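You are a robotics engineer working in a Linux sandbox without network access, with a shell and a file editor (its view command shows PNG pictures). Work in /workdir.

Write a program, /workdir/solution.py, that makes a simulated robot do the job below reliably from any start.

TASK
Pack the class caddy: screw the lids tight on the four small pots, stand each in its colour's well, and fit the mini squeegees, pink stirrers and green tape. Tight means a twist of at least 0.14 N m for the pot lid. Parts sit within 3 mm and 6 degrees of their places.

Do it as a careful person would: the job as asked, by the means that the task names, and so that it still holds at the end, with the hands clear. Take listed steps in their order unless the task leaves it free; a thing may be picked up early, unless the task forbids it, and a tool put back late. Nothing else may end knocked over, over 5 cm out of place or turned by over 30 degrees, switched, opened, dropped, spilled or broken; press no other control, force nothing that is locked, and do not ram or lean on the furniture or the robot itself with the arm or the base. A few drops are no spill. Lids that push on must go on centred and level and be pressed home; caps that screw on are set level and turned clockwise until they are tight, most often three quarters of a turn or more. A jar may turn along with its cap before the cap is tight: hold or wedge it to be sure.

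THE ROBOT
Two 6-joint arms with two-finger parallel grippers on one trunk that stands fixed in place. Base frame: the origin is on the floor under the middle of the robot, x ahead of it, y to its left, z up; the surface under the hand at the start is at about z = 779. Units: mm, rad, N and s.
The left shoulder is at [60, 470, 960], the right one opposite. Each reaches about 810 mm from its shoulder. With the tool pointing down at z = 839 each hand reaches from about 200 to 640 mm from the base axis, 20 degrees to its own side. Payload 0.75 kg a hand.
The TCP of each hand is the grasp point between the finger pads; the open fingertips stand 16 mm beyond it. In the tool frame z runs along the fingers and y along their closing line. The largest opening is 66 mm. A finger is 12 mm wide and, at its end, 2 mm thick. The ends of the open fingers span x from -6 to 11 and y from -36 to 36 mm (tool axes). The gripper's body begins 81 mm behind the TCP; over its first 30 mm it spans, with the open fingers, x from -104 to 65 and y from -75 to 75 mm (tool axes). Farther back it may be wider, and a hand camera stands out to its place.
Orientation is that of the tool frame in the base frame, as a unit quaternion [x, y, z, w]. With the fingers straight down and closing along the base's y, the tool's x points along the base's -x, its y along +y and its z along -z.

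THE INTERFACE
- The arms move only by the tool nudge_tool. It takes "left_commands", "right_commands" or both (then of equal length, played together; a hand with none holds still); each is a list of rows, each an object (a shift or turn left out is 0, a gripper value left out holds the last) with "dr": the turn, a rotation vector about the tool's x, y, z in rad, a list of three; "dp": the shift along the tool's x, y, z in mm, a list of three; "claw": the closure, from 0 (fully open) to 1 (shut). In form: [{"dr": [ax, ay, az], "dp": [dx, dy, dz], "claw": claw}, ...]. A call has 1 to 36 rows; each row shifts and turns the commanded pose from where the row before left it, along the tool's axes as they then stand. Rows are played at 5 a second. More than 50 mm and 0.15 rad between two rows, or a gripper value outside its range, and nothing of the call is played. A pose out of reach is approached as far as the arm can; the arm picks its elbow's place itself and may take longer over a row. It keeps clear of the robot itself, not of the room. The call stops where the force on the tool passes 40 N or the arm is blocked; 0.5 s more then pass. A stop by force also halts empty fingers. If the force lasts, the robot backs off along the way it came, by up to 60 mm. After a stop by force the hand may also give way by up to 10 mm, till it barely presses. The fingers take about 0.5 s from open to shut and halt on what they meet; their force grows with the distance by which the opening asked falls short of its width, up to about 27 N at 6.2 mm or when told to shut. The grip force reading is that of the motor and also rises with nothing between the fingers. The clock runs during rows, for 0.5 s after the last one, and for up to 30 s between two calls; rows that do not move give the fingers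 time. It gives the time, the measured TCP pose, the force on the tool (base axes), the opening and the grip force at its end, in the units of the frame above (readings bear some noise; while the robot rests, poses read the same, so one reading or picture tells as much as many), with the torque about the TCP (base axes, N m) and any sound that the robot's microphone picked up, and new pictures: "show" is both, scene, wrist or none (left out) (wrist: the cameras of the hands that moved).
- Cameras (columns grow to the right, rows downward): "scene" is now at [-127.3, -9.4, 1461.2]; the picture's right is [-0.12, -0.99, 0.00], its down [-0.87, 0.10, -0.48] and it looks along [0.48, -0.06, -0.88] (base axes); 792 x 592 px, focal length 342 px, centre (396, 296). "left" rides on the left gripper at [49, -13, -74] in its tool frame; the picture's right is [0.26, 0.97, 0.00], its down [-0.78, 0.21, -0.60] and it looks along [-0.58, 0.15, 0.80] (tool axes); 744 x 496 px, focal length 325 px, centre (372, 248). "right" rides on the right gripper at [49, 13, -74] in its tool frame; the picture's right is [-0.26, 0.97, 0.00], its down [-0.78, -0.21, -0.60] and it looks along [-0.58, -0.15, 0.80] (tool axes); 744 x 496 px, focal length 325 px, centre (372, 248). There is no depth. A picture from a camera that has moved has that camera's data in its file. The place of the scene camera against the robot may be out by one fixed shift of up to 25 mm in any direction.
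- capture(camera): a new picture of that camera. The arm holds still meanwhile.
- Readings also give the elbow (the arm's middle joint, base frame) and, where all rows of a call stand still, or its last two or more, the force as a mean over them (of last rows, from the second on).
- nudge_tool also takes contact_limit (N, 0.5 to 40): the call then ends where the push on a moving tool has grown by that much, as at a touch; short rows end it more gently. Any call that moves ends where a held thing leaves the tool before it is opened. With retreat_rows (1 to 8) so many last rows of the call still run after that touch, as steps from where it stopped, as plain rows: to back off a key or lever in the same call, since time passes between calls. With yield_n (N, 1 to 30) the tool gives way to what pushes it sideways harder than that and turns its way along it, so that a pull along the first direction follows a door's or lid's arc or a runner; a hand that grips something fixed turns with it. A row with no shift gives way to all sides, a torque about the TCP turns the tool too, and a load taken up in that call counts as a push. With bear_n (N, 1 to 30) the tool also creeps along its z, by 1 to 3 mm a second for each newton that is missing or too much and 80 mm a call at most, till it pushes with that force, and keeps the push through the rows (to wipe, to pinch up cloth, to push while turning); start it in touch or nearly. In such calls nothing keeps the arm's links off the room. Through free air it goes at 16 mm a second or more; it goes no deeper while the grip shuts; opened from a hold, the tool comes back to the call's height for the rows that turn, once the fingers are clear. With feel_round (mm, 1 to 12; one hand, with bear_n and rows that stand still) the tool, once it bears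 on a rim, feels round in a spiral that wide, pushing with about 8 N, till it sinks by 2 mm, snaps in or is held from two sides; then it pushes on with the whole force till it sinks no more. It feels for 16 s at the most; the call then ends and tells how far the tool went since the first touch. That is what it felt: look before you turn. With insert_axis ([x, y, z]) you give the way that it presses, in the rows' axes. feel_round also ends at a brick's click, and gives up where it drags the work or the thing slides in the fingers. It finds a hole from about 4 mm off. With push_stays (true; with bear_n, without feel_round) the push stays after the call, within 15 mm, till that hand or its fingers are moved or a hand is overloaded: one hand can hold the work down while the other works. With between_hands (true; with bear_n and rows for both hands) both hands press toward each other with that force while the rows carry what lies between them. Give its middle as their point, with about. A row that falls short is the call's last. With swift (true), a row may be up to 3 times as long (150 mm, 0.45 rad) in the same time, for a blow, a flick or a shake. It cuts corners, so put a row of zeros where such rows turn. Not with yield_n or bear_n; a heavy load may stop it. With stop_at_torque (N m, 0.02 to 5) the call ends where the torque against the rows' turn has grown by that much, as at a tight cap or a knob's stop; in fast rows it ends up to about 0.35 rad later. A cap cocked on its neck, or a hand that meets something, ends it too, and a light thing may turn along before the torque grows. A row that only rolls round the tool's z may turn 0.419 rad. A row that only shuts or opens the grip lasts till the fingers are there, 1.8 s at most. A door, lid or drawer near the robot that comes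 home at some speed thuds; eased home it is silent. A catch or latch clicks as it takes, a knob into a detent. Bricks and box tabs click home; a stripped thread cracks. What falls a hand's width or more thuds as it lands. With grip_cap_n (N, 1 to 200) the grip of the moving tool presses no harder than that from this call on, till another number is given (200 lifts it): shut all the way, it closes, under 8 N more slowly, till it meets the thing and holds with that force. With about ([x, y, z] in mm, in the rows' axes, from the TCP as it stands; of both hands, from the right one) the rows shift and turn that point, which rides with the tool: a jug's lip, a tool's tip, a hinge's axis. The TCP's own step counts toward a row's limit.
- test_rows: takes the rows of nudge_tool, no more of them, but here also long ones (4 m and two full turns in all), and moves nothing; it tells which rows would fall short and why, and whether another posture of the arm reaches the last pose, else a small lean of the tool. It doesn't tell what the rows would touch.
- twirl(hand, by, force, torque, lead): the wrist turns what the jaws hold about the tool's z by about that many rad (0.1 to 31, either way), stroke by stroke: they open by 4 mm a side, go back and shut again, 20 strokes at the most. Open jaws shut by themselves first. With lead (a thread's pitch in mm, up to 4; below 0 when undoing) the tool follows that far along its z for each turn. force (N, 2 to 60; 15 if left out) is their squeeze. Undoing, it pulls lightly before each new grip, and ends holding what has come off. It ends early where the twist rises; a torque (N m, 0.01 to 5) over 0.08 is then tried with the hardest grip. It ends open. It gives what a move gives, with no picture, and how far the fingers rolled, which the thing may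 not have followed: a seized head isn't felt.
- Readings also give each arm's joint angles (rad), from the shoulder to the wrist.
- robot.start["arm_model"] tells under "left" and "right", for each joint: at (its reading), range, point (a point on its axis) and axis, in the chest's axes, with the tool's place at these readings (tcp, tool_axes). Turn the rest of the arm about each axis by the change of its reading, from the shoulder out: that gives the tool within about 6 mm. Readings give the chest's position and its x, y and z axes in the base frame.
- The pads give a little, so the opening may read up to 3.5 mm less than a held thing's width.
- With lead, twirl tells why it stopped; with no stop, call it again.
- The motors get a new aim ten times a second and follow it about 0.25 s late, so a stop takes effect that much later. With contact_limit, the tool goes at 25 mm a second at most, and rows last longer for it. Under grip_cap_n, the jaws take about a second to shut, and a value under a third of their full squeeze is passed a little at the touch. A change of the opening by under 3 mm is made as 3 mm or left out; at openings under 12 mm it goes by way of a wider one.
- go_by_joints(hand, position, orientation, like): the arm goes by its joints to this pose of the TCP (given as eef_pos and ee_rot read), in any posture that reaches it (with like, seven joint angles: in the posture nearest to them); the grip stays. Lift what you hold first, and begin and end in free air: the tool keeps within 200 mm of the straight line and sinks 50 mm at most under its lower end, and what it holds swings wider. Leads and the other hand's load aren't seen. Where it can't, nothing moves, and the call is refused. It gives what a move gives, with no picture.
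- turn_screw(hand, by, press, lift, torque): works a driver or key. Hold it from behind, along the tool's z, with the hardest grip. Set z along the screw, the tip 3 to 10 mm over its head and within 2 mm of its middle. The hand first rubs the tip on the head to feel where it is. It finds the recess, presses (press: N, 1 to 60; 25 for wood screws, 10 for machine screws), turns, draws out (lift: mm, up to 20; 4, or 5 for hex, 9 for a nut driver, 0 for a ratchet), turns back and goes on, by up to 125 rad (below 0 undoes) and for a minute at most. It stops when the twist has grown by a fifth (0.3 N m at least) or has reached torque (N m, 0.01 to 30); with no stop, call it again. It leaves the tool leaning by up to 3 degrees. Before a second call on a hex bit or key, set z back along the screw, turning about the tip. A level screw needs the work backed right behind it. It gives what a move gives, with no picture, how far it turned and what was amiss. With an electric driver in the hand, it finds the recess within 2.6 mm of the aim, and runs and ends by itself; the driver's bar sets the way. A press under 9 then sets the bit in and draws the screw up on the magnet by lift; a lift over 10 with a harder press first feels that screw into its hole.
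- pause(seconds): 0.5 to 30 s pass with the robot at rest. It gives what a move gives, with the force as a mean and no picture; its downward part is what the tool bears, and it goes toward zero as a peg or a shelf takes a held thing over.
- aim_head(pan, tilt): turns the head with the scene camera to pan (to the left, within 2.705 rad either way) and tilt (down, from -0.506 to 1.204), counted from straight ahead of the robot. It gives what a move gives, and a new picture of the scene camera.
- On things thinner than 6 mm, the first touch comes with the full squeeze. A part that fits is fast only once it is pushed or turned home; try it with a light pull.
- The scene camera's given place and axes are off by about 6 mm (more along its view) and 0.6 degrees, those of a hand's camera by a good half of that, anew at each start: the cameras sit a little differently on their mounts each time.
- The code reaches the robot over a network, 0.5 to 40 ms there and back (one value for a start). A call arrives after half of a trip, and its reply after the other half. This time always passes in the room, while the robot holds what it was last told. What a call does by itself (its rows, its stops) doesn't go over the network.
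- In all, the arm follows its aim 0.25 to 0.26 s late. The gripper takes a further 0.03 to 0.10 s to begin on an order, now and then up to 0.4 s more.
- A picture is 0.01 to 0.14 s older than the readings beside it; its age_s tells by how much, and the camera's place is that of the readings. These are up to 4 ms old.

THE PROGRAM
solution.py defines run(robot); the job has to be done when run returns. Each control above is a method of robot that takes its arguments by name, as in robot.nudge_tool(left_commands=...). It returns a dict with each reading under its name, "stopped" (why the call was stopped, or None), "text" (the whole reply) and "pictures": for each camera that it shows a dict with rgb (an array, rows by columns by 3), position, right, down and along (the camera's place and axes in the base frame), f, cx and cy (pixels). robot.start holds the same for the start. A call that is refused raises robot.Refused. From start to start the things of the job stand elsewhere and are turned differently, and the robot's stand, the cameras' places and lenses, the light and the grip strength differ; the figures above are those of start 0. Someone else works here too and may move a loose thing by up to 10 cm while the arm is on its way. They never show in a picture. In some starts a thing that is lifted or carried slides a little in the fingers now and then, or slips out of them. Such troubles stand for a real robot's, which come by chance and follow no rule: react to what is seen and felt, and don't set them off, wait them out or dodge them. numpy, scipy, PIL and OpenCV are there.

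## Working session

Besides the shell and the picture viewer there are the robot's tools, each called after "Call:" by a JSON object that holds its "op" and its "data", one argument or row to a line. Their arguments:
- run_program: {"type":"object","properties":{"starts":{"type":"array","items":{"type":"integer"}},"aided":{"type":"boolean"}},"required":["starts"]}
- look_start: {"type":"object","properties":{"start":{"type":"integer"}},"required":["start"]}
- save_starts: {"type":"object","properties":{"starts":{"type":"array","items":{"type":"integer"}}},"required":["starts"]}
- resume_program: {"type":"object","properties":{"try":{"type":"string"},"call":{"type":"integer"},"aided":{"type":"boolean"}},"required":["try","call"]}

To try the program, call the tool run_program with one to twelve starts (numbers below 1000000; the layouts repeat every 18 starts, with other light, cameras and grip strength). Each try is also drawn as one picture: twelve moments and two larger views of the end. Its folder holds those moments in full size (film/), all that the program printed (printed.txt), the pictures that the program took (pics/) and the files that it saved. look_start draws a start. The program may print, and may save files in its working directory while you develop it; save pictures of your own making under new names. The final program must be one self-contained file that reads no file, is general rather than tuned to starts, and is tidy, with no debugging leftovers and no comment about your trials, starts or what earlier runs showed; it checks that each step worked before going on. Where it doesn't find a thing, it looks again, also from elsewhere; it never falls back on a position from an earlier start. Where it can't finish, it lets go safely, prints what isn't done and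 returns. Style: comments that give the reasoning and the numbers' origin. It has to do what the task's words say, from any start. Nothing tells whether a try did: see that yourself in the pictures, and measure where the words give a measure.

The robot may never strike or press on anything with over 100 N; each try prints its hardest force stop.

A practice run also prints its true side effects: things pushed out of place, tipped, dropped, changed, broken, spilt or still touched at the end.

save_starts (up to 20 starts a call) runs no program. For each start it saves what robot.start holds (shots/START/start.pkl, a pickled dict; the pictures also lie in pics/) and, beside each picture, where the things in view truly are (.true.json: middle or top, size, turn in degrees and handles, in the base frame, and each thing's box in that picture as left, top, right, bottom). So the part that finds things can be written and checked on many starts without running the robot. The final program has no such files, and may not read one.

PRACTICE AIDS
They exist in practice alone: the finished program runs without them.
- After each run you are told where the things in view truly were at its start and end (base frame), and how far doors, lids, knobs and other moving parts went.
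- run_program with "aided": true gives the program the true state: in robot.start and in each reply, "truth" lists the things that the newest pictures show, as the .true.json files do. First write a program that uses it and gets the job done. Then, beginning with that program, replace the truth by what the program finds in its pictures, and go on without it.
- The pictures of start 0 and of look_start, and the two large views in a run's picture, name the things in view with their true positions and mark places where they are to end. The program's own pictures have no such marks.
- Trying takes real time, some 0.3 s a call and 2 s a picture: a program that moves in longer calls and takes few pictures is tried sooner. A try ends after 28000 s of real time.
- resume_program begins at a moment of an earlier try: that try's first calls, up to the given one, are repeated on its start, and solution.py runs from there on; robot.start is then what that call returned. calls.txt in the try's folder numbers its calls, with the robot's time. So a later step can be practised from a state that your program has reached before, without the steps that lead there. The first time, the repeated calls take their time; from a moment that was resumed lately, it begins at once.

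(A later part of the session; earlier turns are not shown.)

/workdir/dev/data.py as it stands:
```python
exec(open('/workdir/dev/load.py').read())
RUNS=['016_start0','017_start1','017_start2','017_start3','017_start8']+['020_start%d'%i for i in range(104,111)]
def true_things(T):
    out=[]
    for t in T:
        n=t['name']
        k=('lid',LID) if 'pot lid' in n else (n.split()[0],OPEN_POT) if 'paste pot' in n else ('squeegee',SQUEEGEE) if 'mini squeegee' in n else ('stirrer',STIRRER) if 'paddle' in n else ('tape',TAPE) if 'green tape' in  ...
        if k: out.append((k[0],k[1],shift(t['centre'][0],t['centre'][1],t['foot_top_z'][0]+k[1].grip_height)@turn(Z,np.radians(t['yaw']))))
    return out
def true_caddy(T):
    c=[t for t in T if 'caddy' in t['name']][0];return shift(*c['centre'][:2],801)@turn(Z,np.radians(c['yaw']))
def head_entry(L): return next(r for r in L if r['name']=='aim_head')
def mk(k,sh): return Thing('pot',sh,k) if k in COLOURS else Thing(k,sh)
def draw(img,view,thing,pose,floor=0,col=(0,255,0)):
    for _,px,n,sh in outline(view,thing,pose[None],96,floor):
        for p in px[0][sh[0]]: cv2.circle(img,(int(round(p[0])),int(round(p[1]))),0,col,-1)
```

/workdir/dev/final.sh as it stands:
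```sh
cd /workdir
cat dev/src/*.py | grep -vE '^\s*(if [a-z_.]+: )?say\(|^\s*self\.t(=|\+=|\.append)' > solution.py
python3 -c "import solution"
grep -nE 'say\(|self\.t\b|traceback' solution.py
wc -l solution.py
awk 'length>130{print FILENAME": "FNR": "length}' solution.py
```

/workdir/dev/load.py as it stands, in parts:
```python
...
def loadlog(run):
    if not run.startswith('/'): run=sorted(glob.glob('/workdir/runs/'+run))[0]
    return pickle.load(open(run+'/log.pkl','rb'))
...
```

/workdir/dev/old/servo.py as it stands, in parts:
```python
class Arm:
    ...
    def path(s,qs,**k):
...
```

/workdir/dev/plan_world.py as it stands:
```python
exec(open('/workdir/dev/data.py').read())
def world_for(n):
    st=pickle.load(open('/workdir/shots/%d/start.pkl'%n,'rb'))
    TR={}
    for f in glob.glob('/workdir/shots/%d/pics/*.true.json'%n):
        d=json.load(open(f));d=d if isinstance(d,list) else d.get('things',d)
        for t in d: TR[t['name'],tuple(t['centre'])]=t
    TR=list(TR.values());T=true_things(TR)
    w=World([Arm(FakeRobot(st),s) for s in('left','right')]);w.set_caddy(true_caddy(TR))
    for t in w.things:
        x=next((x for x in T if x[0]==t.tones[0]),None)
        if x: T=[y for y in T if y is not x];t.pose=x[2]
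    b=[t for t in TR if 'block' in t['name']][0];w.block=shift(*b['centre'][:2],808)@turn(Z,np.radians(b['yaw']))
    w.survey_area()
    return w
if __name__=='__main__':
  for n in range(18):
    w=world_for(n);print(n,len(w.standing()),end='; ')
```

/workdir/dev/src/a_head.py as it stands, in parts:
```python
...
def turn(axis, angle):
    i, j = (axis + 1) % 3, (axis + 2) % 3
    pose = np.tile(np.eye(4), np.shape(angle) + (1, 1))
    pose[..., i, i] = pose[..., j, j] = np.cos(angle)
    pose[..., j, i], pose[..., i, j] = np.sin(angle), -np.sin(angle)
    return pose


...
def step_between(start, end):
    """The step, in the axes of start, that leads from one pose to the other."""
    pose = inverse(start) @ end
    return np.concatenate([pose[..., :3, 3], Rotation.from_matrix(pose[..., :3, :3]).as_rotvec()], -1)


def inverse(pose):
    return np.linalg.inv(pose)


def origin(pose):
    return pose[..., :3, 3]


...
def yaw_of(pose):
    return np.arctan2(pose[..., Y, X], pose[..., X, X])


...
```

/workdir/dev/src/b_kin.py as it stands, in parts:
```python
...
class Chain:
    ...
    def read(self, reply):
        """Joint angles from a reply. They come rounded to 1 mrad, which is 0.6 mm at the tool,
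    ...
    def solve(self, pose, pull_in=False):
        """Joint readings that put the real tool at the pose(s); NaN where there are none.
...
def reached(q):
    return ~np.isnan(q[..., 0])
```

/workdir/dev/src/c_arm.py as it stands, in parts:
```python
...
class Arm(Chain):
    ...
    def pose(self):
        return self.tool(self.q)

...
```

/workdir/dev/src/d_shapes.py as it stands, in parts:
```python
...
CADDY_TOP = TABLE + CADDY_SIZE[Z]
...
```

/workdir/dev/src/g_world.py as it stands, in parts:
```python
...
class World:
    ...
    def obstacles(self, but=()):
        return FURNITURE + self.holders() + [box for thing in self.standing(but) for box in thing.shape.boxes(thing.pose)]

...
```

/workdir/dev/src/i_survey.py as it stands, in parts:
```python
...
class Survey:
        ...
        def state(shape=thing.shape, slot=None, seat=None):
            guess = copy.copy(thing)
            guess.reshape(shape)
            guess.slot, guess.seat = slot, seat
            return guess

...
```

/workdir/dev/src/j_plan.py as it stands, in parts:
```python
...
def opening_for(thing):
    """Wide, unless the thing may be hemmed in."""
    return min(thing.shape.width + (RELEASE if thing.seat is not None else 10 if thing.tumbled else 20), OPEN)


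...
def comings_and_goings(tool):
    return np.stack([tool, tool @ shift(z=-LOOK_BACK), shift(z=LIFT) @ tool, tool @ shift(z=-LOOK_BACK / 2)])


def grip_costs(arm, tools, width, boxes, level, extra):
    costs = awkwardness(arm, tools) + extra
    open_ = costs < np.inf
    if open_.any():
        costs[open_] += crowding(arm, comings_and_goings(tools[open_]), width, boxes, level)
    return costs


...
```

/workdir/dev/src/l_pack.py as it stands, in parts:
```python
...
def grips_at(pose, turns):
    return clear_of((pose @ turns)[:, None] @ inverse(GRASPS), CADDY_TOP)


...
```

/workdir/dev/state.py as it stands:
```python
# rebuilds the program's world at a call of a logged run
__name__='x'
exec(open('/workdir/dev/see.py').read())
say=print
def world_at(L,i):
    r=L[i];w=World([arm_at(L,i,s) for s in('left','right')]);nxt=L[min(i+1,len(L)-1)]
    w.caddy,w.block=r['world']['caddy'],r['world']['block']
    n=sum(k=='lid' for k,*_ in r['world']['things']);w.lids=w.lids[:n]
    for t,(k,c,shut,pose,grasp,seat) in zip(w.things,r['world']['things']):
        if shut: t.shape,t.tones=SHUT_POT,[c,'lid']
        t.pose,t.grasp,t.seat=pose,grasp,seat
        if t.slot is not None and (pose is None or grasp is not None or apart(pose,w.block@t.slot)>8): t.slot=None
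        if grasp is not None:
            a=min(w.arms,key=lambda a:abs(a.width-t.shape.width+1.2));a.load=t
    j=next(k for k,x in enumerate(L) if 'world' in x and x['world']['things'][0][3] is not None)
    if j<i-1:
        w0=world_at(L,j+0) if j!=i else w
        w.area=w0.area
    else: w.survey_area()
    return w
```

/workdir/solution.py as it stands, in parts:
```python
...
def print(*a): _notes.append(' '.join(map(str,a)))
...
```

```bash
cd /workdir; sed -n 66,110p runs/048_start44/notes.txt | cut -c1-220; cat dev/src/j_plan.py
```

```text
[638 910] fit a stirrer at +103 mm
[662 934]   [-0.59 -0.12 -0.7 ] [-0.36 -0.91 -5.25] home [ -1.    -2.89 -16.12] lean 0.42
[664 935]   release [  0.43  -0.85 -15.93]
[668 939]   caddy fit 0.0 0
[668 939]   seat stirrer [-0.36 -0.05 -0.13  0.   -0.01 -0.08] True
[668 939] fit a tape at +15 mm
[689 975]   [ 1.49  0.15 -6.01] home [  0.82   1.91 -19.23] lean -0.79
[689 975]   release [  0.51   1.08 -19.29]
[693 979]   seat tape [ 1.19  0.45  0.4   0.01 -0.01 -0.01] True
[693 979] inspect the caddy
[698 992]   seat red pot [ 0.16  0.77  0.76 -0.01 -0.01 -0.  ] True
[698 992]   seat yellow pot [-0.15  0.5   0.41  0.03  0.01 -0.16] True
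[698 992]   seat squeegee [-0.1   0.8   0.26 -0.02 -0.    0.  ] True
[701 1000]   seat white pot [ 0.48 -0.03 -0.11 -0.    0.    0.17] True
[701 1000]   seat blue pot [-0.38  0.79 -0.13  0.   -0.   -0.01] True
[701 1000]   seat stirrer [ 0.04 -0.86  0.12  0.01  0.   -0.03] True
[701 1000]   seat stirrer [ 0.22 -0.84  0.18  0.01  0.   -0.01] True
[701 1000]   seat tape [ 0.96  0.31  0.02  0.03 -0.   -0.15] True
[701 1000] fit a squeegee at -45 mm
[715 1020]   inside [ 0.67 -0.61 -9.89] home [ -0.49  -0.61 -14.61] lean -1.05
[716 1021]   release [  0.67   0.25 -14.64]
[720 1025]   seat squeegee [ 0.26 -2.99  0.31  0.09  0.01  0.01] False
fit a squeegee at -45 mm: the squeegee does not sit right
[720 1025] SETBACK ['run']
[727 1031] fit a squeegee at -45 mm
[739 1050]   inside [ 0.81  0.87 -6.99] home [  0.97  -0.04 -14.59] lean -1.05
[741 1052]   release [  0.14   0.46 -12.6 ]
[745 1055]   seat squeegee [ 1.09 -2.01  0.26  0.06  0.03 -0.  ] True
[745 1055] inspect the caddy
[749 1065]   seat red pot [ 0.08  0.13  0.46 -0.03  0.01 -0.14] True
[749 1065]   seat yellow pot [-0.06  0.22  0.56  0.01  0.    0.01] True
[749 1065]   seat squeegee [-0.62 -0.02  0.09  0.   -0.02  0.05] True
[749 1065]   seat squeegee [ 0.61 -1.83  0.04  0.05  0.02  0.01] True
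[752 1073]   seat white pot [ 0.46  0.08 -0.13  0.02  0.   -0.13] True
[752 1073]   seat blue pot [-0.44  0.83 -0.21  0.01  0.    0.  ] True
[752 1073]   seat stirrer [ 0.01 -0.9   0.09  0.02  0.   -0.03] True
[752 1073]   seat stirrer [ 0.21 -0.89  0.18  0.02  0.   -0.02] True
[752 1073]   seat tape [ 1.01  0.3  -0.01  0.03  0.    0.15] True
[753 1078] end; cpu 58 pictures 127


# ---------------------------------------------------------------------------------------------
# Planning grips
# ---------------------------------------------------------------------------------------------
# Many a thing is out of reach of the arm that can get to its place, or can be gripped there only
# in another way than where it stands. It is then put down on the way and gripped anew.

PAD = shift(0.5, 0, 9)  # where a thing is held: 7 mm from the fingertips, in the middle of the pads
UPRIGHT = frame(np.zeros(3), [[0, 1, 0], [1, 0, 0], [0, 0, -1]])  # a thing hanging straight in the fingers
# A thing is gripped from its top side, and one that lies may also be gripped from its foot's side.
GRASPS, LYING_GRASPS = (PAD @ turn(Y, np.radians(7.5 * np.arange(-n, n + 1))) @ UPRIGHT for n in (9, 18))
TIP_GAP = 1.5  # the fingertips keep this far off the surface
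LOOK_BACK, LIFT = 48.0, 34.0  # room needed back along the fingers, for a look, and straight up
RELEASE = 7.0  # the fingers open by only this much to let go, so as not to push the neighbours
RELAY_COST = 8.0  # costs count roughly as so many per cent of risk
TIP_BALLS = hand_balls(40)[hand_balls(40)[:, Z] > 8]


def lean_of(grasp):
    """How far a held thing's foot points from the fingers' line toward the camera's side."""
    return np.arctan2(-grasp[..., X, Z], -grasp[..., Z, Z])


def any_grip(arm, grasp):
    return 0.0


def opening_for(thing):
    """Wide, unless the thing may be hemmed in."""
    return min(thing.shape.width + (RELEASE if thing.seat is not None else 10 if thing.tumbled else 20), OPEN)


def clear_of(tool, level):
    """The tool pose(s), raised where the fingertips would touch a surface."""
    lowest = np.min(carry(tool, TIP_BALLS[:, :3])[..., Z] - TIP_BALLS[:, 3], -1)
    return shift(z=np.maximum(level + TIP_GAP - lowest, 0)) @ tool


def shortfall(value, enough):
    """A cost that rises from 0, where there is enough of something, to 6 where there is none."""
    return np.where(value > 0, 6 * np.square(np.maximum(1 - value / enough, 0)), np.inf)


def strain(arm, tools):
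    """The cost of a posture near the joints' limits, the worst over the first axis."""
    q = arm.solve(tools)
    margins = np.minimum(q - JOINT_MIN, JOINT_MAX - q)
    cost = shortfall(margins - SPARE, 0.25).sum(-1).max(0) + np.square(q[0, ..., SWIVEL] / 1.5)
    return np.where(np.abs(q - q[0]).max((0, -1)) < 0.9, cost, np.inf)  # no flip of the wrist


def awkwardness(arm, tools, fair_tilt=0.8):
    """The cost of gripping or letting go at these poses, for the tool's tilt and the arm's strain."""
    tilts = np.pi - tilt_of(tools)
    costs = np.where(tilts < 1.2, np.square(tilts / fair_tilt), np.inf)
    costs[tilts < 1.2] += strain(arm, comings_and_goings(tools[tilts < 1.2])[:3])
    return costs


def crowding(arm, tools, width, boxes, level=TABLE):
    """The cost of coming close to things, the worst over the first axis. The body is farther
    from the camera's sight than the fingers are, so it gets more room."""
    boxes = [box for box in boxes if box.distance(origin(tools)).min() < 240]
    fingers = gaps(tools, hand_balls(width)[len(BODY_BALLS):], boxes).min(0)
    body = gaps(tools, BODY_BALLS, boxes).min(0)
    barred = np.fmin.reduce(gaps(arm.believed(arm.solve(tools)), hand_balls(width), [BARRED]))
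    enough = np.array([TIP_GAP if box.top <= level + 0.1 else 9 for box in boxes])  # the tips work just over level
    return (shortfall(fingers, enough) + shortfall(body - 2, 14)).sum(-1) + shortfall(barred[..., 0], 6)


def comings_and_goings(tool):
    return np.stack([tool, tool @ shift(z=-LOOK_BACK), shift(z=LIFT) @ tool, tool @ shift(z=-LOOK_BACK / 2)])


def grip_costs(arm, tools, width, boxes, level, extra):
    costs = awkwardness(arm, tools) + extra
    open_ = costs < np.inf
    if open_.any():
        costs[open_] += crowding(arm, comings_and_goings(tools[open_]), width, boxes, level)
    return costs


def best_grip(world, tools, width, boxes, extra=lambda arm: 0.0):
    """Of many tool poses at the caddy the easiest for either arm: its cost, the arm and the pose."""
    costs = np.array([grip_costs(arm, tools, width, boxes, CADDY_TOP, extra(arm)) for arm in world.arms])
    arm, *tool = np.unravel_index(costs.argmin(), costs.shape)
    return costs.min(), world.arms[arm], tools[tuple(tool)]


def free_places(world, thing):
    """Where a thing can be put down, with a cost for standing close to others."""
    shape = thing.shape
    spots = grid((180, 720), (-450, 450), 25 if shape.is_round else 35)
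    places = spots @ shape.upright if shape.is_round else combine(spots, spins(12) @ shape.lying)
    places = places[world.over_table(carry(places, shape.points[::len(shape.points) // 16]))]
    for lead in [lead for other in world.things for lead in other.false_leads]:  # something may be there after all
        places = places[apart(places, lead) > 60]
    costs = shortfall(world.room(thing, places) - 6, 50)
    return places[costs < np.inf], costs[costs < np.inf]


class Leg:
    """The first leg of the best way to take a thing to a goal: which arm, and its tool's poses
    at the start and at the end. level is the surface at the goal, and preference(arm, grasp) an
    extra cost of arriving there like that. With rest, a held thing has to be put down first."""

    START, GOAL = 0, 1

    def __init__(self, world, thing, goal, level, preference, rest=False):
        hands = list(itertools.product(world.arms, GRASPS if tilt_of(thing.pose) < 1 else LYING_GRASPS))
        held = [(arm, thing.grasp) for arm in world.arms if arm.load is thing]
        hands += held
        relays, tolls = free_places(world, thing)
        places = np.concatenate([[thing.pose, goal], relays])
        tolls = np.r_[np.inf, 0, tolls + RELAY_COST]
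        levels = np.r_[max(TABLE, thing.shape.foot(thing.pose)), level, np.full(len(relays), TABLE)]

        # Axes of tools and costs: place, hand, turn of the thing about its own axis.
        tools = np.stack([clear_of(places[:, None] @ thing.shape.alike @ inverse(grasp), levels[:, None])
                          for _, grasp in hands], 1)
        fair_tilt = 0.3 if thing.shape is OPEN_POT else 0.8
        costs = np.stack([awkwardness(arm, tools[:, i], fair_tilt) for i, (arm, _) in enumerate(hands)], 1)
        costs[self.GOAL] += [[preference(*hand)] for hand in hands]
        if held:
            costs[self.START], costs[self.START, -1] = np.inf, 0
            costs[self.GOAL, -1] += np.inf if rest else 0

        # Crowding is slow to reckon, so it is added only at places that a best route calls at.
        checked, boxes = {self.START} if held else set(), world.obstacles(but=[thing])
        while True:
            route, hand = self.best_route(costs.min(-1), tolls, thing)
            if checked.issuperset(route):
                break
            for place, arm in itertools.product(set(route) - checked, world.arms):
                open_ = (costs[place] < np.inf) & [[each is arm] for each, _ in hands]
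                width = thing.shape.width + RELEASE if place == self.GOAL else opening_for(thing)
                if open_.any():
                    costs[place][open_] += crowding(arm, comings_and_goings(tools[place][open_]), width, boxes, levels[place])
            checked.update(route)

        self.arm, self.is_last = hands[hand][0], route[1] == self.GOAL
        q = self.arm.q
        ends = []
        for place in route[len(held):2]:  # of equally good turns, the one that the arm is nearest to
            postures = np.nan_to_num(self.arm.solve(tools[place, hand]))
            spin = np.argmin(costs[place, hand] + 0.3 * np.abs(postures - q).max(-1))
            q = postures[spin]
            ends.append((tools[place, hand, spin], places[place] @ thing.shape.alike[spin]))
        (self.pick, _), (self.place, self.pose) = ends[0], ends[-1]

    def best_route(self, costs, tolls, thing):
        to_go = np.where(np.arange(len(costs)) == self.GOAL, 0, np.inf)
        for _ in range(4):
            arriving = costs + (tolls + to_go)[:, None]
            leaving = costs + arriving.min(0)
            to_go = leaving.min(1)
            to_go[self.GOAL] = 0
        if to_go[self.START] == np.inf:
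            raise Setback(f"no grip takes the {thing.name} to its place")
        route = [self.START]
        while route[-1] != self.GOAL:
            route.append(np.argmin(arriving[:, np.argmin(leaving[route[-1]])]))
        self.cost = to_go[self.START]
        return route, np.argmin(leaving[self.START])
```

```bash
cd /workdir; grep -l "no grip gets at" runs/04*/notes.txt; grep -n -B12 -A14 "no grip gets at the sq" runs/048_start44/notes.txt | cut -c1-200 | head -70; grep -n "def world_at" -A25 dev/state.py
```

```text
runs/040_start9/notes.txt
runs/048_start44/notes.txt
39-[497 721]   seat blue pot [ 0.27  0.07  0.48  0.   -0.   -0.15] True
40-[497 721] fit a squeegee at -95 mm
41-[532 782]   [ 0.95  1.36 -7.4 ] home [ -0.16   0.19 -14.54] lean 0.79
42-[533 783]   release [ -0.54  -0.14 -14.56]
43-[537 787]   seat squeegee [ 0.03  1.46  0.25 -0.04  0.   -0.  ] True
44-[537 787] fit a squeegee at -45 mm
45-[584 860]   [-1.24 -1.5  -1.05] [-0.47  0.47 -4.25] home [  0.29  -0.51 -14.55] lean 0.90
46-[585 861]   release [  0.08  -0.5  -14.33]
47-[589 864]   seat squeegee [ 2.44  3.57  0.03 -0.1   0.07 -0.07] False
48-fit a squeegee at -45 mm: the squeegee does not sit right
49-[589 864] SETBACK ['run']
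50-[596 870] fit a squeegee at -45 mm
51:fit a squeegee at -45 mm: no grip gets at the squeegee
52-[598 875] SETBACK ['__init__', 'take_in_place']
53-[602 878] fit a squeegee at -45 mm
54:fit a squeegee at -45 mm: no grip gets at the squeegee
55-[603 879] SETBACK ['__init__', 'take_in_place']
56-[607 882] fit a squeegee at -45 mm
57:fit a squeegee at -45 mm: no grip gets at the squeegee
58-[608 883] SETBACK ['__init__', 'take_in_place']
59-[612 886] fit a squeegee at -45 mm
60:fit a squeegee at -45 mm: no grip gets at the squeegee
61-[613 887] SETBACK ['__init__', 'take_in_place']
62-[617 890] fit a stirrer at +68 mm
63-[633 906]   [-1.06 -0.35 -5.12] home [ -0.78  -3.59 -15.8 ] lean 0.52
64-[634 907]   release [ -0.98   0.04 -15.64]
65-[638 910]   seat stirrer [-0.04 -0.06 -0.48  0.   -0.   -0.01] True
66-[638 910] fit a stirrer at +103 mm
67-[662 934]   [-0.59 -0.12 -0.7 ] [-0.36 -0.91 -5.25] home [ -1.    -2.89 -16.12] lean 0.42
68-[664 935]   release [  0.43  -0.85 -15.93]
69-[668 939]   caddy fit 0.0 0
70-[668 939]   seat stirrer [-0.36 -0.05 -0.13  0.   -0.01 -0.08] True
71-[668 939] fit a tape at +15 mm
72-[689 975]   [ 1.49  0.15 -6.01] home [  0.82   1.91 -19.23] lean -0.79
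73-[689 975]   release [  0.51   1.08 -19.29]
74-[693 979]   seat tape [ 1.19  0.45  0.4   0.01 -0.01 -0.01] True
5:def world_at(L,i):
6-    r=L[i];w=World([arm_at(L,i,s) for s in('left','right')]);nxt=L[min(i+1,len(L)-1)]
7-    w.caddy,w.block=r['world']['caddy'],r['world']['block']
8-    n=sum(k=='lid' for k,*_ in r['world']['things']);w.lids=w.lids[:n]
9-    for t,(k,c,shut,pose,grasp,seat) in zip(w.things,r['world']['things']):
10-        if shut: t.shape,t.tones=SHUT_POT,[c,'lid']
11-        t.pose,t.grasp,t.seat=pose,grasp,seat
12-        if t.slot is not None and (pose is None or grasp is not None or apart(pose,w.block@t.slot)>8): t.slot=None
13-        if grasp is not None:
14-            a=min(w.arms,key=lambda a:abs(a.width-t.shape.width+1.2));a.load=t
15-    j=next(k for k,x in enumerate(L) if 'world' in x and x['world']['things'][0][3] is not None)
16-    if j<i-1:
17-        w0=world_at(L,j+0) if j!=i else w
18-        w.area=w0.area
19-    else: w.survey_area()
20-    return w
```

```bash
cd /workdir; sed -n 1,5p dev/state.py; cat > /tmp/t40.py <<'E'
import sys;sys.path[:0]=['/workdir','/workdir/dev']
from state import *
import solution as S
from solution import *
L=loadlog('048_start44')
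print(len(L))
idx=[i for i,r in enumerate(L) if 'world' in r and abs(r.get('time',r.get('reply',{}).get('time',0))-597)<3]
print(idx, L[idx[0]].keys() if idx else L[5].keys())
E
python3 /tmp/t40.py
```

```text
# rebuilds the program's world at a call of a logged run
__name__='x'
exec(open('/workdir/dev/see.py').read())
say=print
def world_at(L,i):
```

```bash
cd /workdir; cat dev/see.py | head -40; cat /tmp/t23.py | head -30
```

```text
# usage: see.py run idx,idx|a-b [scale] [crop]
exec(open('/workdir/dev/data.py').read())
SH={'lid':LID,'tape':TAPE,'squeegee':SQUEEGEE,'stirrer':STIRRER}
def things_of(r):
    out=[]
    for k,c,shut,pose,grasp,seat in r['world']['things']:
        t=Thing(k,SH.get(k) or (SHUT_POT if shut else OPEN_POT),c);t.pose,t.grasp,t.seat=pose,grasp,seat
        if shut: t.tones=[c,'lid']
        out.append(t)
    return out
def see(L,idx,sc=1,crop=None,cols=4):
    T=[]
    for i in idx:
        r=L[i];nxt=next((x for x in L[i+1:] if 'world' in x),r)
        if 'scene' in r['pictures']:
            img=pic(r,'scene')['rgb'][150:400,200:600];img=cv2.resize(img,(744,465),interpolation=cv2.INTER_CUBIC)
        else:
            a,v=view_at(L,i);img=v.rgb.copy()
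            for t in things_of(nxt):
                if t.grasp is not None:
                    if abs(a.width-t.shape.width)<5: draw(img,v,t,a.pose@t.grasp)
                elif t.pose is not None and carry(inverse(v.camera)@t.pose,np.zeros((1,3)))[0,2]>40: draw(img,v,t,t.pose,t.floor(),(0,255,255))
            if nxt['world']['caddy'] is not None:
                px=v.project(MARKS,nxt['world']['caddy'])
                for p in px[v.shows(px)]: cv2.circle(img,(int(round(p[0])),int(round(p[1]))),0,(255,0,255),-1)
            if crop: img=img[crop[1]:crop[3],crop[0]:crop[2]].copy()
        cv2.putText(img,'%d %s'%(i,'.'.join(r['stack'][-3:-1])),(3,14),0,0.5,(255,255,255));T.append(img)
    montage(T,cols,sc=sc)
if __name__=='__main__':
    L=loadlog(sys.argv[1]);idx=[]
    for s in sys.argv[2].split(','):
        a,b=(s.split('-')*2)[:2];idx+=[i for i in range(int(a),min(int(b)+1,len(L))) if L[i]['pictures']]
    sc=float(sys.argv[3]) if len(sys.argv)>3 else 0.6
    crop=eval(sys.argv[4]) if len(sys.argv)>4 else None
    w=(crop[2]-crop[0] if crop else 744)*sc
    see(L,idx,sc,crop,max(1,min(len(idx),int(1850//w))))
__name__='x'
exec(open('/workdir/dev/plan_world.py').read())
class FH(Hands):
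    def pick(s,arm,thing,tool):
        arm.q=arm.solve(tool);thing.grasp=inverse(tool)@thing.pose
        g=thing.grasp;lean=lean_of(g);thing.grasp=shift(g[0,3],0,g[2,3])@turn(Y,lean)@UPRIGHT;arm.load=thing;arm.width=thing.shape.width-1.2;thing.slot=None;s.txt+=' %s%+.2f'%(arm.side[0].upper(),lean)
    def put_down(s,arm,pose,slant=0):
        t=arm.load;t.pose=pose;t.grasp=arm.load=None;s.txt+='>'
say=lambda *a:None
DX,DY=map(float,sys.argv[1:3])
for n in map(int,sys.argv[4:]):
    w=world_for(n);M=shift(DX,DY);w.caddy=M@w.caddy;w.block=M@w.block
    for t in w.standing(): t.pose=M@t.pose
    w.survey_area();h=FH(w);h.txt='';t0=time.time();c=origin(w.caddy).round()
    P=Puller(w);pulls = shift(y=-np.arange(0, P.PULL + 1, 4))
    room = P.with_caddy(None).room(Thing("caddy", CADDY), w.caddy @ pulls)
    pull = pulls[np.flatnonzero(room > min(room[0] - 1, 8))[-1]]
    a,b=P.back_row_cost(w.caddy),P.back_row_cost(w.caddy@pull)
    if not a<b+RELAY_COST: w.caddy=w.caddy@pull;h.txt+='pull%.0f'%pull[1,3]
    w.lids=[]
    for p in w.pots: p.reshape(SHUT_POT);p.seat=p.seats[0]
    w.set_caddy(w.caddy)
    for ts,i in [(w.squeegees,0),(w.squeegees,1),(w.stirrers,0),(w.stirrers,1),([w.tape],0)]:
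      ts=[t for t in ts if t.seat is None];seat=ts[0].seats[i]
      h.txt+=' |'+ts[0].name[:2];pref=partial(lean_cost,ts[0].shape)
      try:
        G=w.caddy@seat@shift(z=float(sys.argv[3])*(w.tape in ts));t=h.easiest(ts,G,801,pref);leg=h.bring(t,G,801,pref);h.txt+=' c%.0f'%leg.cost
        t.pose=leg.pose;t.seat=seat;t.grasp=leg.arm.load=None
      except Setback as e:
        h.txt+=' FAIL'
```

```bash
cd /workdir; cat > /tmp/t40.py <<'E'
exec(open('/workdir/dev/state.py').read())
L=loadlog('048_start44')
print(len(L))
i=[i for i,r in enumerate(L) if 'world' in r and i>=871][0]
print(i,L[i]['stack'])
w=world_at(L,i)
thing=[t for t in w.squeegees if origin(t.seat)[0]>-60][0]
seat=w.caddy@thing.seat
print(origin(w.caddy),yaw_of(w.caddy),step_between(seat,thing.pose))
tools=grips_at(seat,thing.shape.alike)
for arm in w.arms:
    print(arm.side,'upright');print(grip_costs(arm,tools,opening_for(thing),w.obstacles(but=[thing]),CADDY_TOP,0).round(0))
    for name,ask in (('full',thing.pose@inverse(seat)),('noside',thing.pose@turn(Y,-step_between(seat,thing.pose)[4])@inverse(seat))):
        print(name);print((reached(arm.solve(comings_and_goings(ask@tools)))*np.array([1,2,4,8])[:,None,None]).sum(0))
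E
python3 /tmp/t40.py
```

```text
754Traceback (most recent call last):
  File "/tmp/t40.py", line 4, in <module>
    i=[i for i,r in enumerate(L) if 'world' in r and i>=871][0]
      ~~~~~~~~~~~~~~~~~~~~~~~~~~~~~~~~~~~~~~~~~~~~~~~~~~~~~~^^^
IndexError: list index out of range
```

```bash
cd /workdir; sed -i 's/i>=871/i>=597/' /tmp/t40.py; python3 /tmp/t40.py
```

```text
754
597 ['update', 'head_view', 'park', 'travel', 'follow', 'send', 'play']
[554.49 -28.25 801.  ] -1.4879725864055975 [ 2.44  3.57  0.03 -0.1   0.07 -0.  ]
left upright
[[inf 10. 11. inf inf inf inf inf inf inf inf inf inf inf inf inf inf inf inf]
 [inf inf inf inf inf inf inf inf inf inf inf inf inf inf inf inf 12. 23. inf]]
full
[[15 14 10  0  0  0  0  0  0  0  0  0  0  0  0  0  0  0  0]
 [ 0  0  0  0  0  0  0  0  0  0  0  0  0  0  0  0 10 14 15]]
noside
[[15 15 10  2  0  0  0  0  0  0  0  0  0  0  0  0  0  0  0]
 [ 0  0  0  0  0  0  0  0  0  0  0  0  0  0  0  2 10 15 15]]
right upright
[[inf inf inf inf inf inf inf inf inf inf inf inf inf inf inf inf inf inf inf]
 [inf inf inf inf inf inf inf inf inf inf inf inf inf inf inf inf inf inf inf]]
full
[[15 15 10  2  0  0  0  0  0  0  0  0  0  0  0  0  0  0  0]
 [ 0  0  0  0  0  0  0  0  0  0  0  0  0  0  0  2 10 15 15]]
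noside
[[15 14 10  0  0  0  0  0  0  0  0  0  0  0  0  0  0  0  0]
 [ 0  0  0  0  0  0  0  0  0  0  0  0  0  0  0  0 10 14 15]]
```

```bash
cd /workdir; sh dev/final.sh; python3 - <<'E'
import re,ast
s=open('/workdir/solution.py').read()
t=ast.parse(s)
names=set()
for n in ast.walk(t):
    if isinstance(n,(ast.FunctionDef,ast.ClassDef)): names.add(n.name)
    if isinstance(n,ast.Name) and isinstance(n.ctx,ast.Store): names.add(n.id)
    if isinstance(n,ast.Attribute) and isinstance(n.ctx,ast.Store): names.add(n.attr)
    if isinstance(n,ast.arg): names.add(n.arg)
    if isinstance(n,ast.alias): names.add((n.asname or n.name))
for n in sorted(names):
    if len(re.findall(r'\b'+re.escape(n)+r'\b',s))<2: print('unused',n)
E
python3 -m pyflakes solution.py 2>&1 | head; grep -niE "start [0-9]|trial|earlier run|layout|debug|practice|truth|open\(" solution.py
```

```text
2238 solution.py
python3.13: No module named pyflakes
```

```bash
cd /workdir; cat dev/src/b_kin.py dev/src/d_shapes.py dev/src/e_view.py
```

```text
# ---------------------------------------------------------------------------------------------
# Kinematics
# ---------------------------------------------------------------------------------------------

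# Links as robot.start["arm_model"] gives them; the upper arm is cranked by 59.55 mm.
CRANK, UPPER_ARM, FOREARM, HAND = 59.55, 300.0, 300.0, 199.7
UPPER_SPAN, CRANK_ANGLE = np.hypot(CRANK, UPPER_ARM), np.arctan2(CRANK, UPPER_ARM)
WAIST, SHOULDER, ELBOW, SWIVEL, WRIST, ROLL = range(6)
# The joints' ranges, less a margin. The elbow and the wrist stay 0.2 rad short of
# straight: there the robot, which is sent poses and not angles, could choose another posture.
JOINT_MIN = np.array([-2.9, -1.7, CRANK_ANGLE + 0.2, -2.9, 0.2, -3.0])
JOINT_MAX = np.array([2.9, 1.21, 3.0, 2.9, 2.15, 3.0])
SPARE = np.array([0.04, 0.04, 0.14, 0.04, 0.04, 0.04])  # kept by plans for later corrections: 6 mm of reach
# How far a real arm is expected to differ from its model, after the task's figures: the place
# (3) and tilt (2) of its stand, its joints' zeros (6), its camera's place (3) and turn (3).
ERROR_SPREAD = np.array([8, 8, 12] + [0.01] * 2 + [0.05] * 6 + [2.5, 2.5, 6] + [0.005] * 3)


def tool_reading(reply, side):
    return frame(reply[side + "_eef_pos"], Rotation.from_quat(reply[side + "_ee_rot"]).as_matrix())


def camera_reading(picture):
    axes = np.transpose([picture["right"], picture["down"], picture["along"]])
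    return frame(picture["position"], Rotation.from_matrix(axes).as_matrix())


class Chain:
    """One arm's geometry, both as the robot believes it and as calibrated."""

    def __init__(self, side, start):
        model = start["arm_model"][side]
        self.side = side
        self.shoulder = np.round(np.add(start["chest position"], model["point"][1]))
        handed = np.sign(model["axis"][0][Z])  # the left arm counts its turning joints the other way
        self.signs = np.array([handed, 1, 1, handed, 1, handed])
        self.given_mount = inverse(tool_reading(start, side)) @ camera_reading(start["pictures"][side])
        self.set_errors(np.zeros(len(ERROR_SPREAD)))

    def set_errors(self, errors):
        self.errors = errors
        self.stand = step_pose(np.r_[self.shoulder + errors[:3], errors[3:5], 0])
        self.zeros = errors[5:11]
        self.mount = self.given_mount @ step_pose(errors[11:])

    @staticmethod
    def links(q):
        """Frames of the elbow and of the tool, from the shoulder."""
        q = np.moveaxis(q, -1, 0)
        elbow = turn(Z, q[WAIST]) @ turn(Y, q[SHOULDER]) @ shift(CRANK, 0, UPPER_ARM) @ turn(Y, q[ELBOW])
        wrist = elbow @ shift(z=FOREARM) @ turn(Z, q[SWIVEL]) @ turn(Y, q[WRIST])
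        return elbow, wrist @ turn(Z, q[ROLL]) @ shift(z=HAND)

    def believed(self, q):
        return shift(*self.shoulder) @ self.links(q)[1]

    def elbow(self, q):
        return self.stand @ self.links(q + self.zeros)[0]

    def tool(self, q):
        return self.stand @ self.links(q + self.zeros)[1]

    def camera(self, q):
        return self.tool(q) @ self.mount

    def jacobian(self, q):
        """The tool's step, in its own axes, for each rad of each joint (6 x 6)."""
        return step_between(self.believed(q), self.believed(q + 1e-5 * np.eye(6))).T / 1e-5

    def read(self, reply):
        """Joint angles from a reply. They come rounded to 1 mrad, which is 0.6 mm at the tool,
        so they are blended with the pose reading; each weighs by the inverse of its rounding."""
        q = np.delete(reply[self.side + "_joint angles"], 2) * self.signs
        weights = np.array([10, 10, 10, 1500, 1500, 1500])
        rows = np.vstack([self.jacobian(q) * weights[:, None], 3000 * np.eye(6)])
        misfit = step_between(self.believed(q), tool_reading(reply, self.side)) * weights
        return q + np.linalg.lstsq(rows, np.r_[misfit, np.zeros(6)], rcond=None)[0]

    def solve(self, pose, pull_in=False):
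        """Joint readings that put the real tool at the pose(s); NaN where there are none.
        With pull_in, a pose that is too far out is brought in level toward the shoulder."""
        pose = inverse(self.stand) @ pose
        wrist = origin(pose) - HAND * pose[..., :3, Z]
        out, up = length(wrist[..., :2]), wrist[..., Z]
        straight, bent = UPPER_SPAN ** 2 + FOREARM ** 2, 2 * UPPER_SPAN * FOREARM
        if pull_in:
            reach = straight + bent * np.cos(JOINT_MIN[ELBOW] - CRANK_ANGLE + self.zeros[ELBOW] + SPARE[ELBOW])
            out = np.minimum(out, np.sqrt(np.maximum(reach - up ** 2, 1.0)))
        bend = np.arccos(np.clip((out ** 2 + up ** 2 - straight) / bent, -1, 1))
        rise = np.arctan2(out, up) - np.arctan2(FOREARM * np.sin(bend), UPPER_SPAN + FOREARM * np.cos(bend))
        waist = np.arctan2(wrist[..., Y], wrist[..., X])
        rest = turn(Y, -rise - bend) @ turn(Z, -waist) @ pose
        q = np.stack([waist, rise - CRANK_ANGLE, bend + CRANK_ANGLE,
                      np.arctan2(rest[..., Y, Z], rest[..., X, Z]), tilt_of(rest),
                      np.arctan2(rest[..., Z, Y], -rest[..., Z, X])], -1) - self.zeros
        return np.where(np.all((q >= JOINT_MIN) & (q <= JOINT_MAX), -1, keepdims=True), q, np.nan)


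def reached(q):
    return ~np.isnan(q[..., 0])


# ---------------------------------------------------------------------------------------------
# The things, as measured in close pictures
# ---------------------------------------------------------------------------------------------

TABLE = 779.0
COLOURS = ("red", "yellow", "white", "blue")

# The caddy's frame lies in the middle of its top, x from the red well to the blue, y to the back.
CADDY_SIZE = np.array([250.0, 125.0, 22.0])
CADDY_TOP = TABLE + CADDY_SIZE[Z]
WELLS = {colour: (x, -28.0) for colour, x in zip(COLOURS, (-90.0, -30.0, 30.0, 90.0))}
RING_RADIUS = 28.0  # outer edge of the painted ring round a well
SLOTS = {"squeegee": [(-95.0, 38.0), (-45.0, 38.0)], "stirrer": [(68.0, 38.0), (103.0, 38.0)]}
SLOT_SIZE = {"squeegee": (37.0, 5.7), "stirrer": (8.7, 4.7)}
PEG, PEG_RADIUS, PEG_HEIGHT = (15.0, 38.0), 12.0, 20.0
HOLE_DEPTH = 15.0

# The drying block's frame is in the middle of its top too, x from the squeegees to the stirrers.
BLOCK_SIZE = np.array([104.0, 90.0, 29.0])
BLOCK_SLOTS = {"squeegee": [(-24.0, -25.0), (-24.0, 25.0)], "stirrer": [(33.0, -25.0), (33.0, 25.0)]}
BLOCK_DEPTH = 24.0


def circle(radius, z, count=48):
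    angles = np.linspace(0, 2 * np.pi, count, endpoint=False)
    return np.stack([radius * np.cos(angles), radius * np.sin(angles), np.full(count, z)], 1)


def drum(radius, low, high, chamfer=0.0):
    ends = [circle(radius - chamfer, low), circle(radius - chamfer, high)] if chamfer else []
    return np.vstack([circle(radius, low + chamfer), circle(radius, high - chamfer)] + ends)


def slab(*levels):
    """A flat convex part from its (width, thickness, height) at several levels."""
    return np.array([[x * width / 2, y * thickness / 2, z] for width, thickness, z in levels
                     for x in (-1, 1) for y in (-1, 1)])


def rounded_slab(width, thickness, low, high, radius):
    corners = slab(*[(width - 2 * radius, thickness - 2 * radius, z) for z in (low + radius, high - radius)])
    ways = np.sign(corners - corners.mean(0))[:, None] * unit(np.array(list(np.ndindex(2, 2, 2))[1:]))
    return np.vstack(corners[:, None] + radius * ways)


class Box:
    """An obstacle: a box whose upright edges may be rounded, up to a cylinder."""

    def __init__(self, pose, low, high, rounded=False):
        self.into = inverse(pose @ shift(*np.add(low, high) / 2))
        self.half, self.top = np.subtract(high, low) / 2, (pose @ shift(*high))[Z, 3]
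        self.radius = min(self.half[:2]) if rounded else 0.0

    def distance(self, points):
        beyond = np.abs(points @ self.into[:3, :3].T + self.into[:3, 3]) - self.half
        x, y, z = beyond[..., X] + self.radius, beyond[..., Y] + self.radius, beyond[..., Z]
        side = np.hypot(np.maximum(x, 0), np.maximum(y, 0)) + np.minimum(np.maximum(x, y), 0) - self.radius
        return np.hypot(np.maximum(side, 0), np.maximum(z, 0)) + np.minimum(np.maximum(side, z), 0)


class Shape:
    """A thing's form as convex parts, given upright from its foot. Its own frame is at the
    height where it is gripped, and x is the way across which it is gripped."""

    def __init__(self, parts, grip_height, is_round, lying_tilt=np.pi / 2):
        self.parts = [part - [0, 0, grip_height] for part in parts]
        self.points = np.vstack(self.parts)
        self.grip_height, self.is_round = grip_height, is_round
        self.width = 2 * self.points[:, X].max()
        self.middle = shift(*(self.points.min(0) + self.points.max(0)) / 2)
        self.upright, self.lying = self.resting(np.eye(4)), self.resting(turn(X, lying_tilt))
        self.alike = spins(24 if is_round else 2)  # turns that leave it looking the same

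    def boxes(self, pose):
        return [Box(pose, part.min(0), part.max(0), self.is_round) for part in self.parts]

    def foot(self, pose):
        """Height of the lowest point."""
        return carry(pose, self.points)[..., Z].min(-1)

    def resting(self, attitude):
        """The attitude (a turn), set down on the table with its middle over the origin."""
        centred = attitude @ inverse(self.middle)
        return shift(z=TABLE - self.foot(centred)) @ centred

    def slanted(self, pose, slant):
        """The pose(s), turned about the line between the pads and set down on the table again."""
        pose = pose @ turn(X, slant)
        return shift(z=TABLE - self.foot(pose)) @ pose


LID = Shape([drum(22.7, 0, 12, 0.8)], 6, True)
OPEN_POT = Shape([drum(22, 0, 27, 1.5), drum(20.25, 26, 36)], 17, True)
SHUT_POT = Shape([drum(22, 0, 27, 1.5), drum(22.7, 27, 39, 0.8)], 33, True)
TAPE = Shape([drum(20.6, 0, 15)], 7.5, True)
CADDY = Shape([slab((*CADDY_SIZE[:2], 0), CADDY_SIZE)], CADDY_SIZE[Z], False)
PEG_SHAPE = Shape([drum(PEG_RADIUS, 0, PEG_HEIGHT)], 10, True)
# Lying, a squeegee rests on its blade's end and its thicker handle, 0.06 rad off level.
SQUEEGEE = Shape([slab((34, 1.2, 0), (36, 4.3, 5), (36, 4.3, 39)), rounded_slab(36, 9, 39, 52, 2)],
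                 45, False, np.pi / 2 - 0.06)
STIRRER = Shape([slab((7.85, 3.8, 0), (7.85, 3.8, 53.2)),
                 slab(*[(width, 3.8, z) for width, z in ((7.85, 52.2), (15.6, 60.2), (15.6, 78.8), (14.4, 81.2),
                                                         (11, 83.2), (6, 84.5), (0.5, 85))])], 69, False)


# ---------------------------------------------------------------------------------------------
# Pictures
# ---------------------------------------------------------------------------------------------

# A pixel's tone is three log ratios: blue to red, green to both of these, and its brightness to
# the table's. The table's wood also serves as the white balance. These are bounds on the tones.
WOOD, WOOD_BOUNDS = np.array([-0.5, 0, 0]), np.array([(-0.95, -0.12, 4.45), (-0.3, 0.1, 5.5)])
TONES = {"red": ((-9, -9, -9), (-0.6, -0.2, -0.25)), "yellow": ((-9, 0.13, -9), (-0.42, 9, 9)),
         "white": ((-0.32, -0.1, -0.2), (0.11, 0.1, 9)), "blue": ((0.04, -0.12, -0.7), (9, 0.14, 9)),
         "lid": ((-0.7, -0.14, -9), (0.35, 0.12, -0.38)), "tape": ((-0.55, 0.14, -9), (0.15, 9, 9)),
         "squeegee": ((0.1, 0.14, -9), (9, 9, 9)), "stirrer": ((-0.95, -9, -0.95), (0, -0.11, 9))}
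WORK_AREA = np.array([450, 0, TABLE, 360])  # a disc of table within reach: its middle and radius


def finger_wedges(width):
    """Hulls of the two fingers as their camera sees them, in the tool frame."""
    sections = [((-3, 10), 2.5, 16.5), ((-13, 31), 24, -55)]  # span in x, thickness, z
    return [np.array([[x, side * (width / 2 + y), z] for span, thickness, z in sections
                      for x in span for y in (0, thickness)]) for side in (-1, 1)]


class View:
    """A picture with the pose of its camera, and a mask of what is hidden in it."""

    def __init__(self, picture, camera):
        self.rgb = picture["rgb"]
        self.colour = cv2.GaussianBlur(self.rgb.astype(np.float32), (0, 0), 0.6)
        self.focal = picture["f"]
        self.centre = np.array([picture["cx"], picture["cy"]]) - 0.5  # pixels count from their middles
        self.hidden = np.zeros(self.rgb.shape[:2], np.uint8)
        self.camera = camera
        red, green, blue = np.moveaxis(np.log(self.colour + 12), -1, 0)  # 12 keeps grain out of the darks
        tone = np.dstack([blue - red, green - (red + blue) / 2, (red + green + blue) / 3])
        probes = np.mgrid[:tone.shape[1]:4, :tone.shape[0]:4].reshape(2, -1).T
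        places, tones = self.at_height(probes, TABLE), tone[probes[:, 1], probes[:, 0]]
        is_wood = np.all((tones > WOOD_BOUNDS[0]) & (tones < WOOD_BOUNDS[1]), 1)
        is_wood &= length(places - WORK_AREA[:3]) < WORK_AREA[3]
        cast = np.median(tones[is_wood] if is_wood.any() else WOOD_BOUNDS, 0) - WOOD
        unclipped = np.clip((255 - self.colour.max(-1, keepdims=True)) / 50, [0, 0, 1], 1)  # glare has no cast
        self.tone = tone - cast * unclipped
        self.likenesses = {}

    def likeness(self, name):
        """For each pixel, from 0 to 1, whether it has this colour."""
        if name not in self.likenesses:
            low, high = TONES[name]
            inside = np.minimum(self.tone - low, high - self.tone) / [0.12, 0.08, 0.3]
            self.likenesses[name] = np.clip(0.5 + inside.min(-1), 0, 1).astype(np.float32)
        return self.likenesses[name]

    def project(self, points, pose=np.eye(4)):
        seen = carry(inverse(self.camera) @ pose, points)
        return seen[..., :2] / np.maximum(seen[..., 2:], 1.0) * self.focal + self.centre

    def at_height(self, pixels, z):
        rays = np.insert((pixels - self.centre) / self.focal, 2, 1.0, -1) @ self.camera[:3, :3].T
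        return origin(self.camera) + rays * (z - self.camera[Z, 3]) / np.minimum(rays[..., 2:], -1e-3)

    def hull(self, points, pose=np.eye(4)):
        return cv2.convexHull(np.clip(self.project(points, pose), -4000, 4000).round().astype(np.int32))

    def hide(self, points, pose, margin=3):
        hull = self.hull(points, pose)
        cv2.fillConvexPoly(self.hidden, hull, 1)
        cv2.polylines(self.hidden, [hull], True, 1, 2 * margin)

    def without(self, things, margin=3):
        """The same view with these things hidden too."""
        view = copy.copy(self)
        view.hidden = self.hidden.copy()
        for thing in things:
            points = carry(thing.pose, thing.shape.points)
            view.hide(np.maximum(points, [-np.inf, -np.inf, thing.floor()]), np.eye(4), margin)
        return view

    def shows(self, pixels):
        rows, columns = self.hidden.shape
        inside = np.all((pixels > 3) & (pixels < [columns - 4, rows - 4]), -1)
        return inside & (sample(self.hidden, pixels, cv2.INTER_NEAREST) == 0)


def hand_view(arm):
    view = View(arm.robot.capture(camera=arm.side)["pictures"][arm.side], arm.camera(arm.q))
    for wedge in finger_wedges(arm.width):
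        view.hide(wedge, arm.pose)
    view.hidden[int(0.8 * len(view.hidden)):] = 1  # the fingers' roots fill the lowest fifth
    return view


def sample(image, pixels, method=cv2.INTER_LINEAR):
    rows = pixels.astype(np.float32).reshape(-1, pixels.shape[-2], 2)
    values = [cv2.remap(image, batch, None, method, borderMode=cv2.BORDER_REPLICATE)
              for batch in np.array_split(rows, len(rows) // 30000 + 1)]  # remap takes 32767 rows at most
    return np.concatenate(values).reshape(pixels.shape[:-1] + image.shape[2:])


def strongest_step(image, pixels, normals, span, contrast):
    """Search across an outline for the edge: where it is, to a part of a pixel, and how strong.
    contrast rates the colour steps (inside less outside) along each line of search."""
    offsets = np.arange(-span - 1, span + 1.01, 0.5)
    profile = sample(image, pixels[:, None] + offsets[:, None] * normals[:, None])
    score = contrast(profile[:, :-2] - profile[:, 2:])
    best, each = np.argmax(score[:, 1:-1], 1) + 1, np.arange(len(pixels))
    before, peak, after = score[each, best - 1], score[each, best], score[each, best + 1]
    offset = offsets[best + 1] + 0.25 * (before - after) / np.minimum(before - 2 * peak + after, -1e-6)
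    is_peak = (peak >= before) & (peak >= after)
    return pixels + np.where(is_peak, offset, 0)[:, None] * normals, np.where(is_peak, peak, 0)


class Fit:
    """A model's pose, fitted to edges in a view. find_edges(pose, span) gives the model's points
    in view, the edges found for them, the normals there and the weights (0: no edge). spread says
    how far the pose may differ from the guess, as a step in the guess's axes."""

    def __init__(self, view, guess, spread, find_edges, spans, start=None):
        pose = guess if start is None else start
        prior = np.diag(1 / np.square(spread))
        self.support, self.count, self.information = 0.0, 0, np.zeros((6, 6))
        nudges = np.array([step_pose(step) for step in 1e-4 * np.eye(6)])
        for span in spans:
            points, edges, normals, weights = find_edges(pose, span)
            if np.count_nonzero(weights) < 8:
                self.support, self.count = 0.0, 0
                break
            for _ in range(4):
                misfit = np.sum((view.project(points, pose) - edges) * normals, -1)
                slope = (np.sum((view.project(points, pose @ nudges) - edges) * normals, -1) - misfit).T / 1e-4
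                # Cauchy weights shed edges that belong to something else.
                trust = weights / (1 + (misfit / (0.25 * span)) ** 2) / max(0.25 * span, 1.0) ** 2
                self.information = slope.T @ (trust[:, None] * slope)
                pull = slope.T @ (trust * misfit) + prior @ step_between(guess, pose)
                pose = pose @ step_pose(-np.linalg.solve(self.information + prior, pull))
            self.count = np.count_nonzero((weights > 0) & (np.abs(misfit) < 1.0))
            self.support = self.count / len(points)
        self.pose = pose


# ---------------------------------------------------------------------------------------------
# Seeing the caddy
# ---------------------------------------------------------------------------------------------

# The way that red, green and blue change from the wood to each painted ring, and to a dark slot.
RING_STEPS = unit(np.array([[-0.15, -0.9, -0.3], [0.3, 0.55, 0.1], [0.3, 0.6, 1.1], [-0.3, 0.3, 1.1]]))
SLOT_STEP = unit(np.array([-1.0, -1.0, -0.8]))


def caddy_marks():
    """Points along the edges on the caddy's top, with outward normals and colour steps.
    The top's own outline is wood against wood, so it has no step (zero)."""
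    marks = []
    for (x, y), step in zip(WELLS.values(), RING_STEPS):
        marks += [(RING_RADIUS * normal + [x, y, 0], normal, step) for normal in circle(1, 0)]
    oblongs = [(centre, SLOT_SIZE[kind], SLOT_STEP) for kind in SLOTS for centre in SLOTS[kind]]
    for centre, size, step in oblongs + [((0, 0), CADDY_SIZE, np.zeros(3))]:
        for along, side in itertools.product((X, Y), (-1, 1)):
            normal, half = side * np.eye(3)[1 - along], size[along] / 2 - 1.2  # keep off the corners
            middle = np.r_[centre, 0] + normal * size[1 - along] / 2
            marks += [(middle + offset * np.eye(3)[along], normal, step)
                      for offset in np.linspace(-half, half, int(3 * np.sqrt(size[along]) if step.any() else size[along] / 8))]
    return [np.array(column) for column in zip(*marks)]


MARKS, MARK_NORMALS, MARK_STEPS = caddy_marks()
PAINTED = MARK_STEPS.any(1)


def best_caddy_pose(view, poses, use=PAINTED):
    """Of many poses, the one at which the rings and slots stand out most from the wood."""
    tone = cv2.GaussianBlur(np.log(view.colour + 12), (0, 0), 1.2)
    scores = []
    for batch in np.array_split(poses, len(poses) // 500 + 1):
        inner, outer = (view.project((MARKS + side * 2.2 * MARK_NORMALS)[use], batch) for side in (-1, 1))
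        steps = np.sum((sample(tone, inner) - sample(tone, outer)) * MARK_STEPS[use], -1)
        scores.append(np.sum(np.clip(steps, -0.4, 0.4) * view.shows(inner), -1))
    return poses[np.argmax(np.concatenate(scores))]


def fit_caddy(view, guess, spread, start=None, spans=(8, 6, 4, 3, 2, 2), weights=np.ones(len(MARKS))):
    def find_edges(pose, span):
        pixels = view.project(MARKS, pose)
        along = unit(view.project(MARKS + 0.1 * np.cross(MARK_NORMALS, [0, 0, 1]), pose) - pixels)
        normals = np.stack([along[:, 1], -along[:, 0]], 1)
        use = view.shows(pixels) & (weights > 0) & (PAINTED | (span <= 3))  # the outline is easily confused
        if not use.any():
            return MARKS[use], pixels[use], normals[use], weights[use]
        edges, strength = strongest_step(
            view.colour, pixels[use], normals[use], span,
            lambda steps: np.where(PAINTED[use, None], np.sum(steps * MARK_STEPS[use, None], -1), length(steps)))
        return MARKS[use], edges, normals[use], weights[use] * (strength > 6)  # 6 is above the grain

    return Fit(view, guess, np.array(spread, float), find_edges, spans, start)
```

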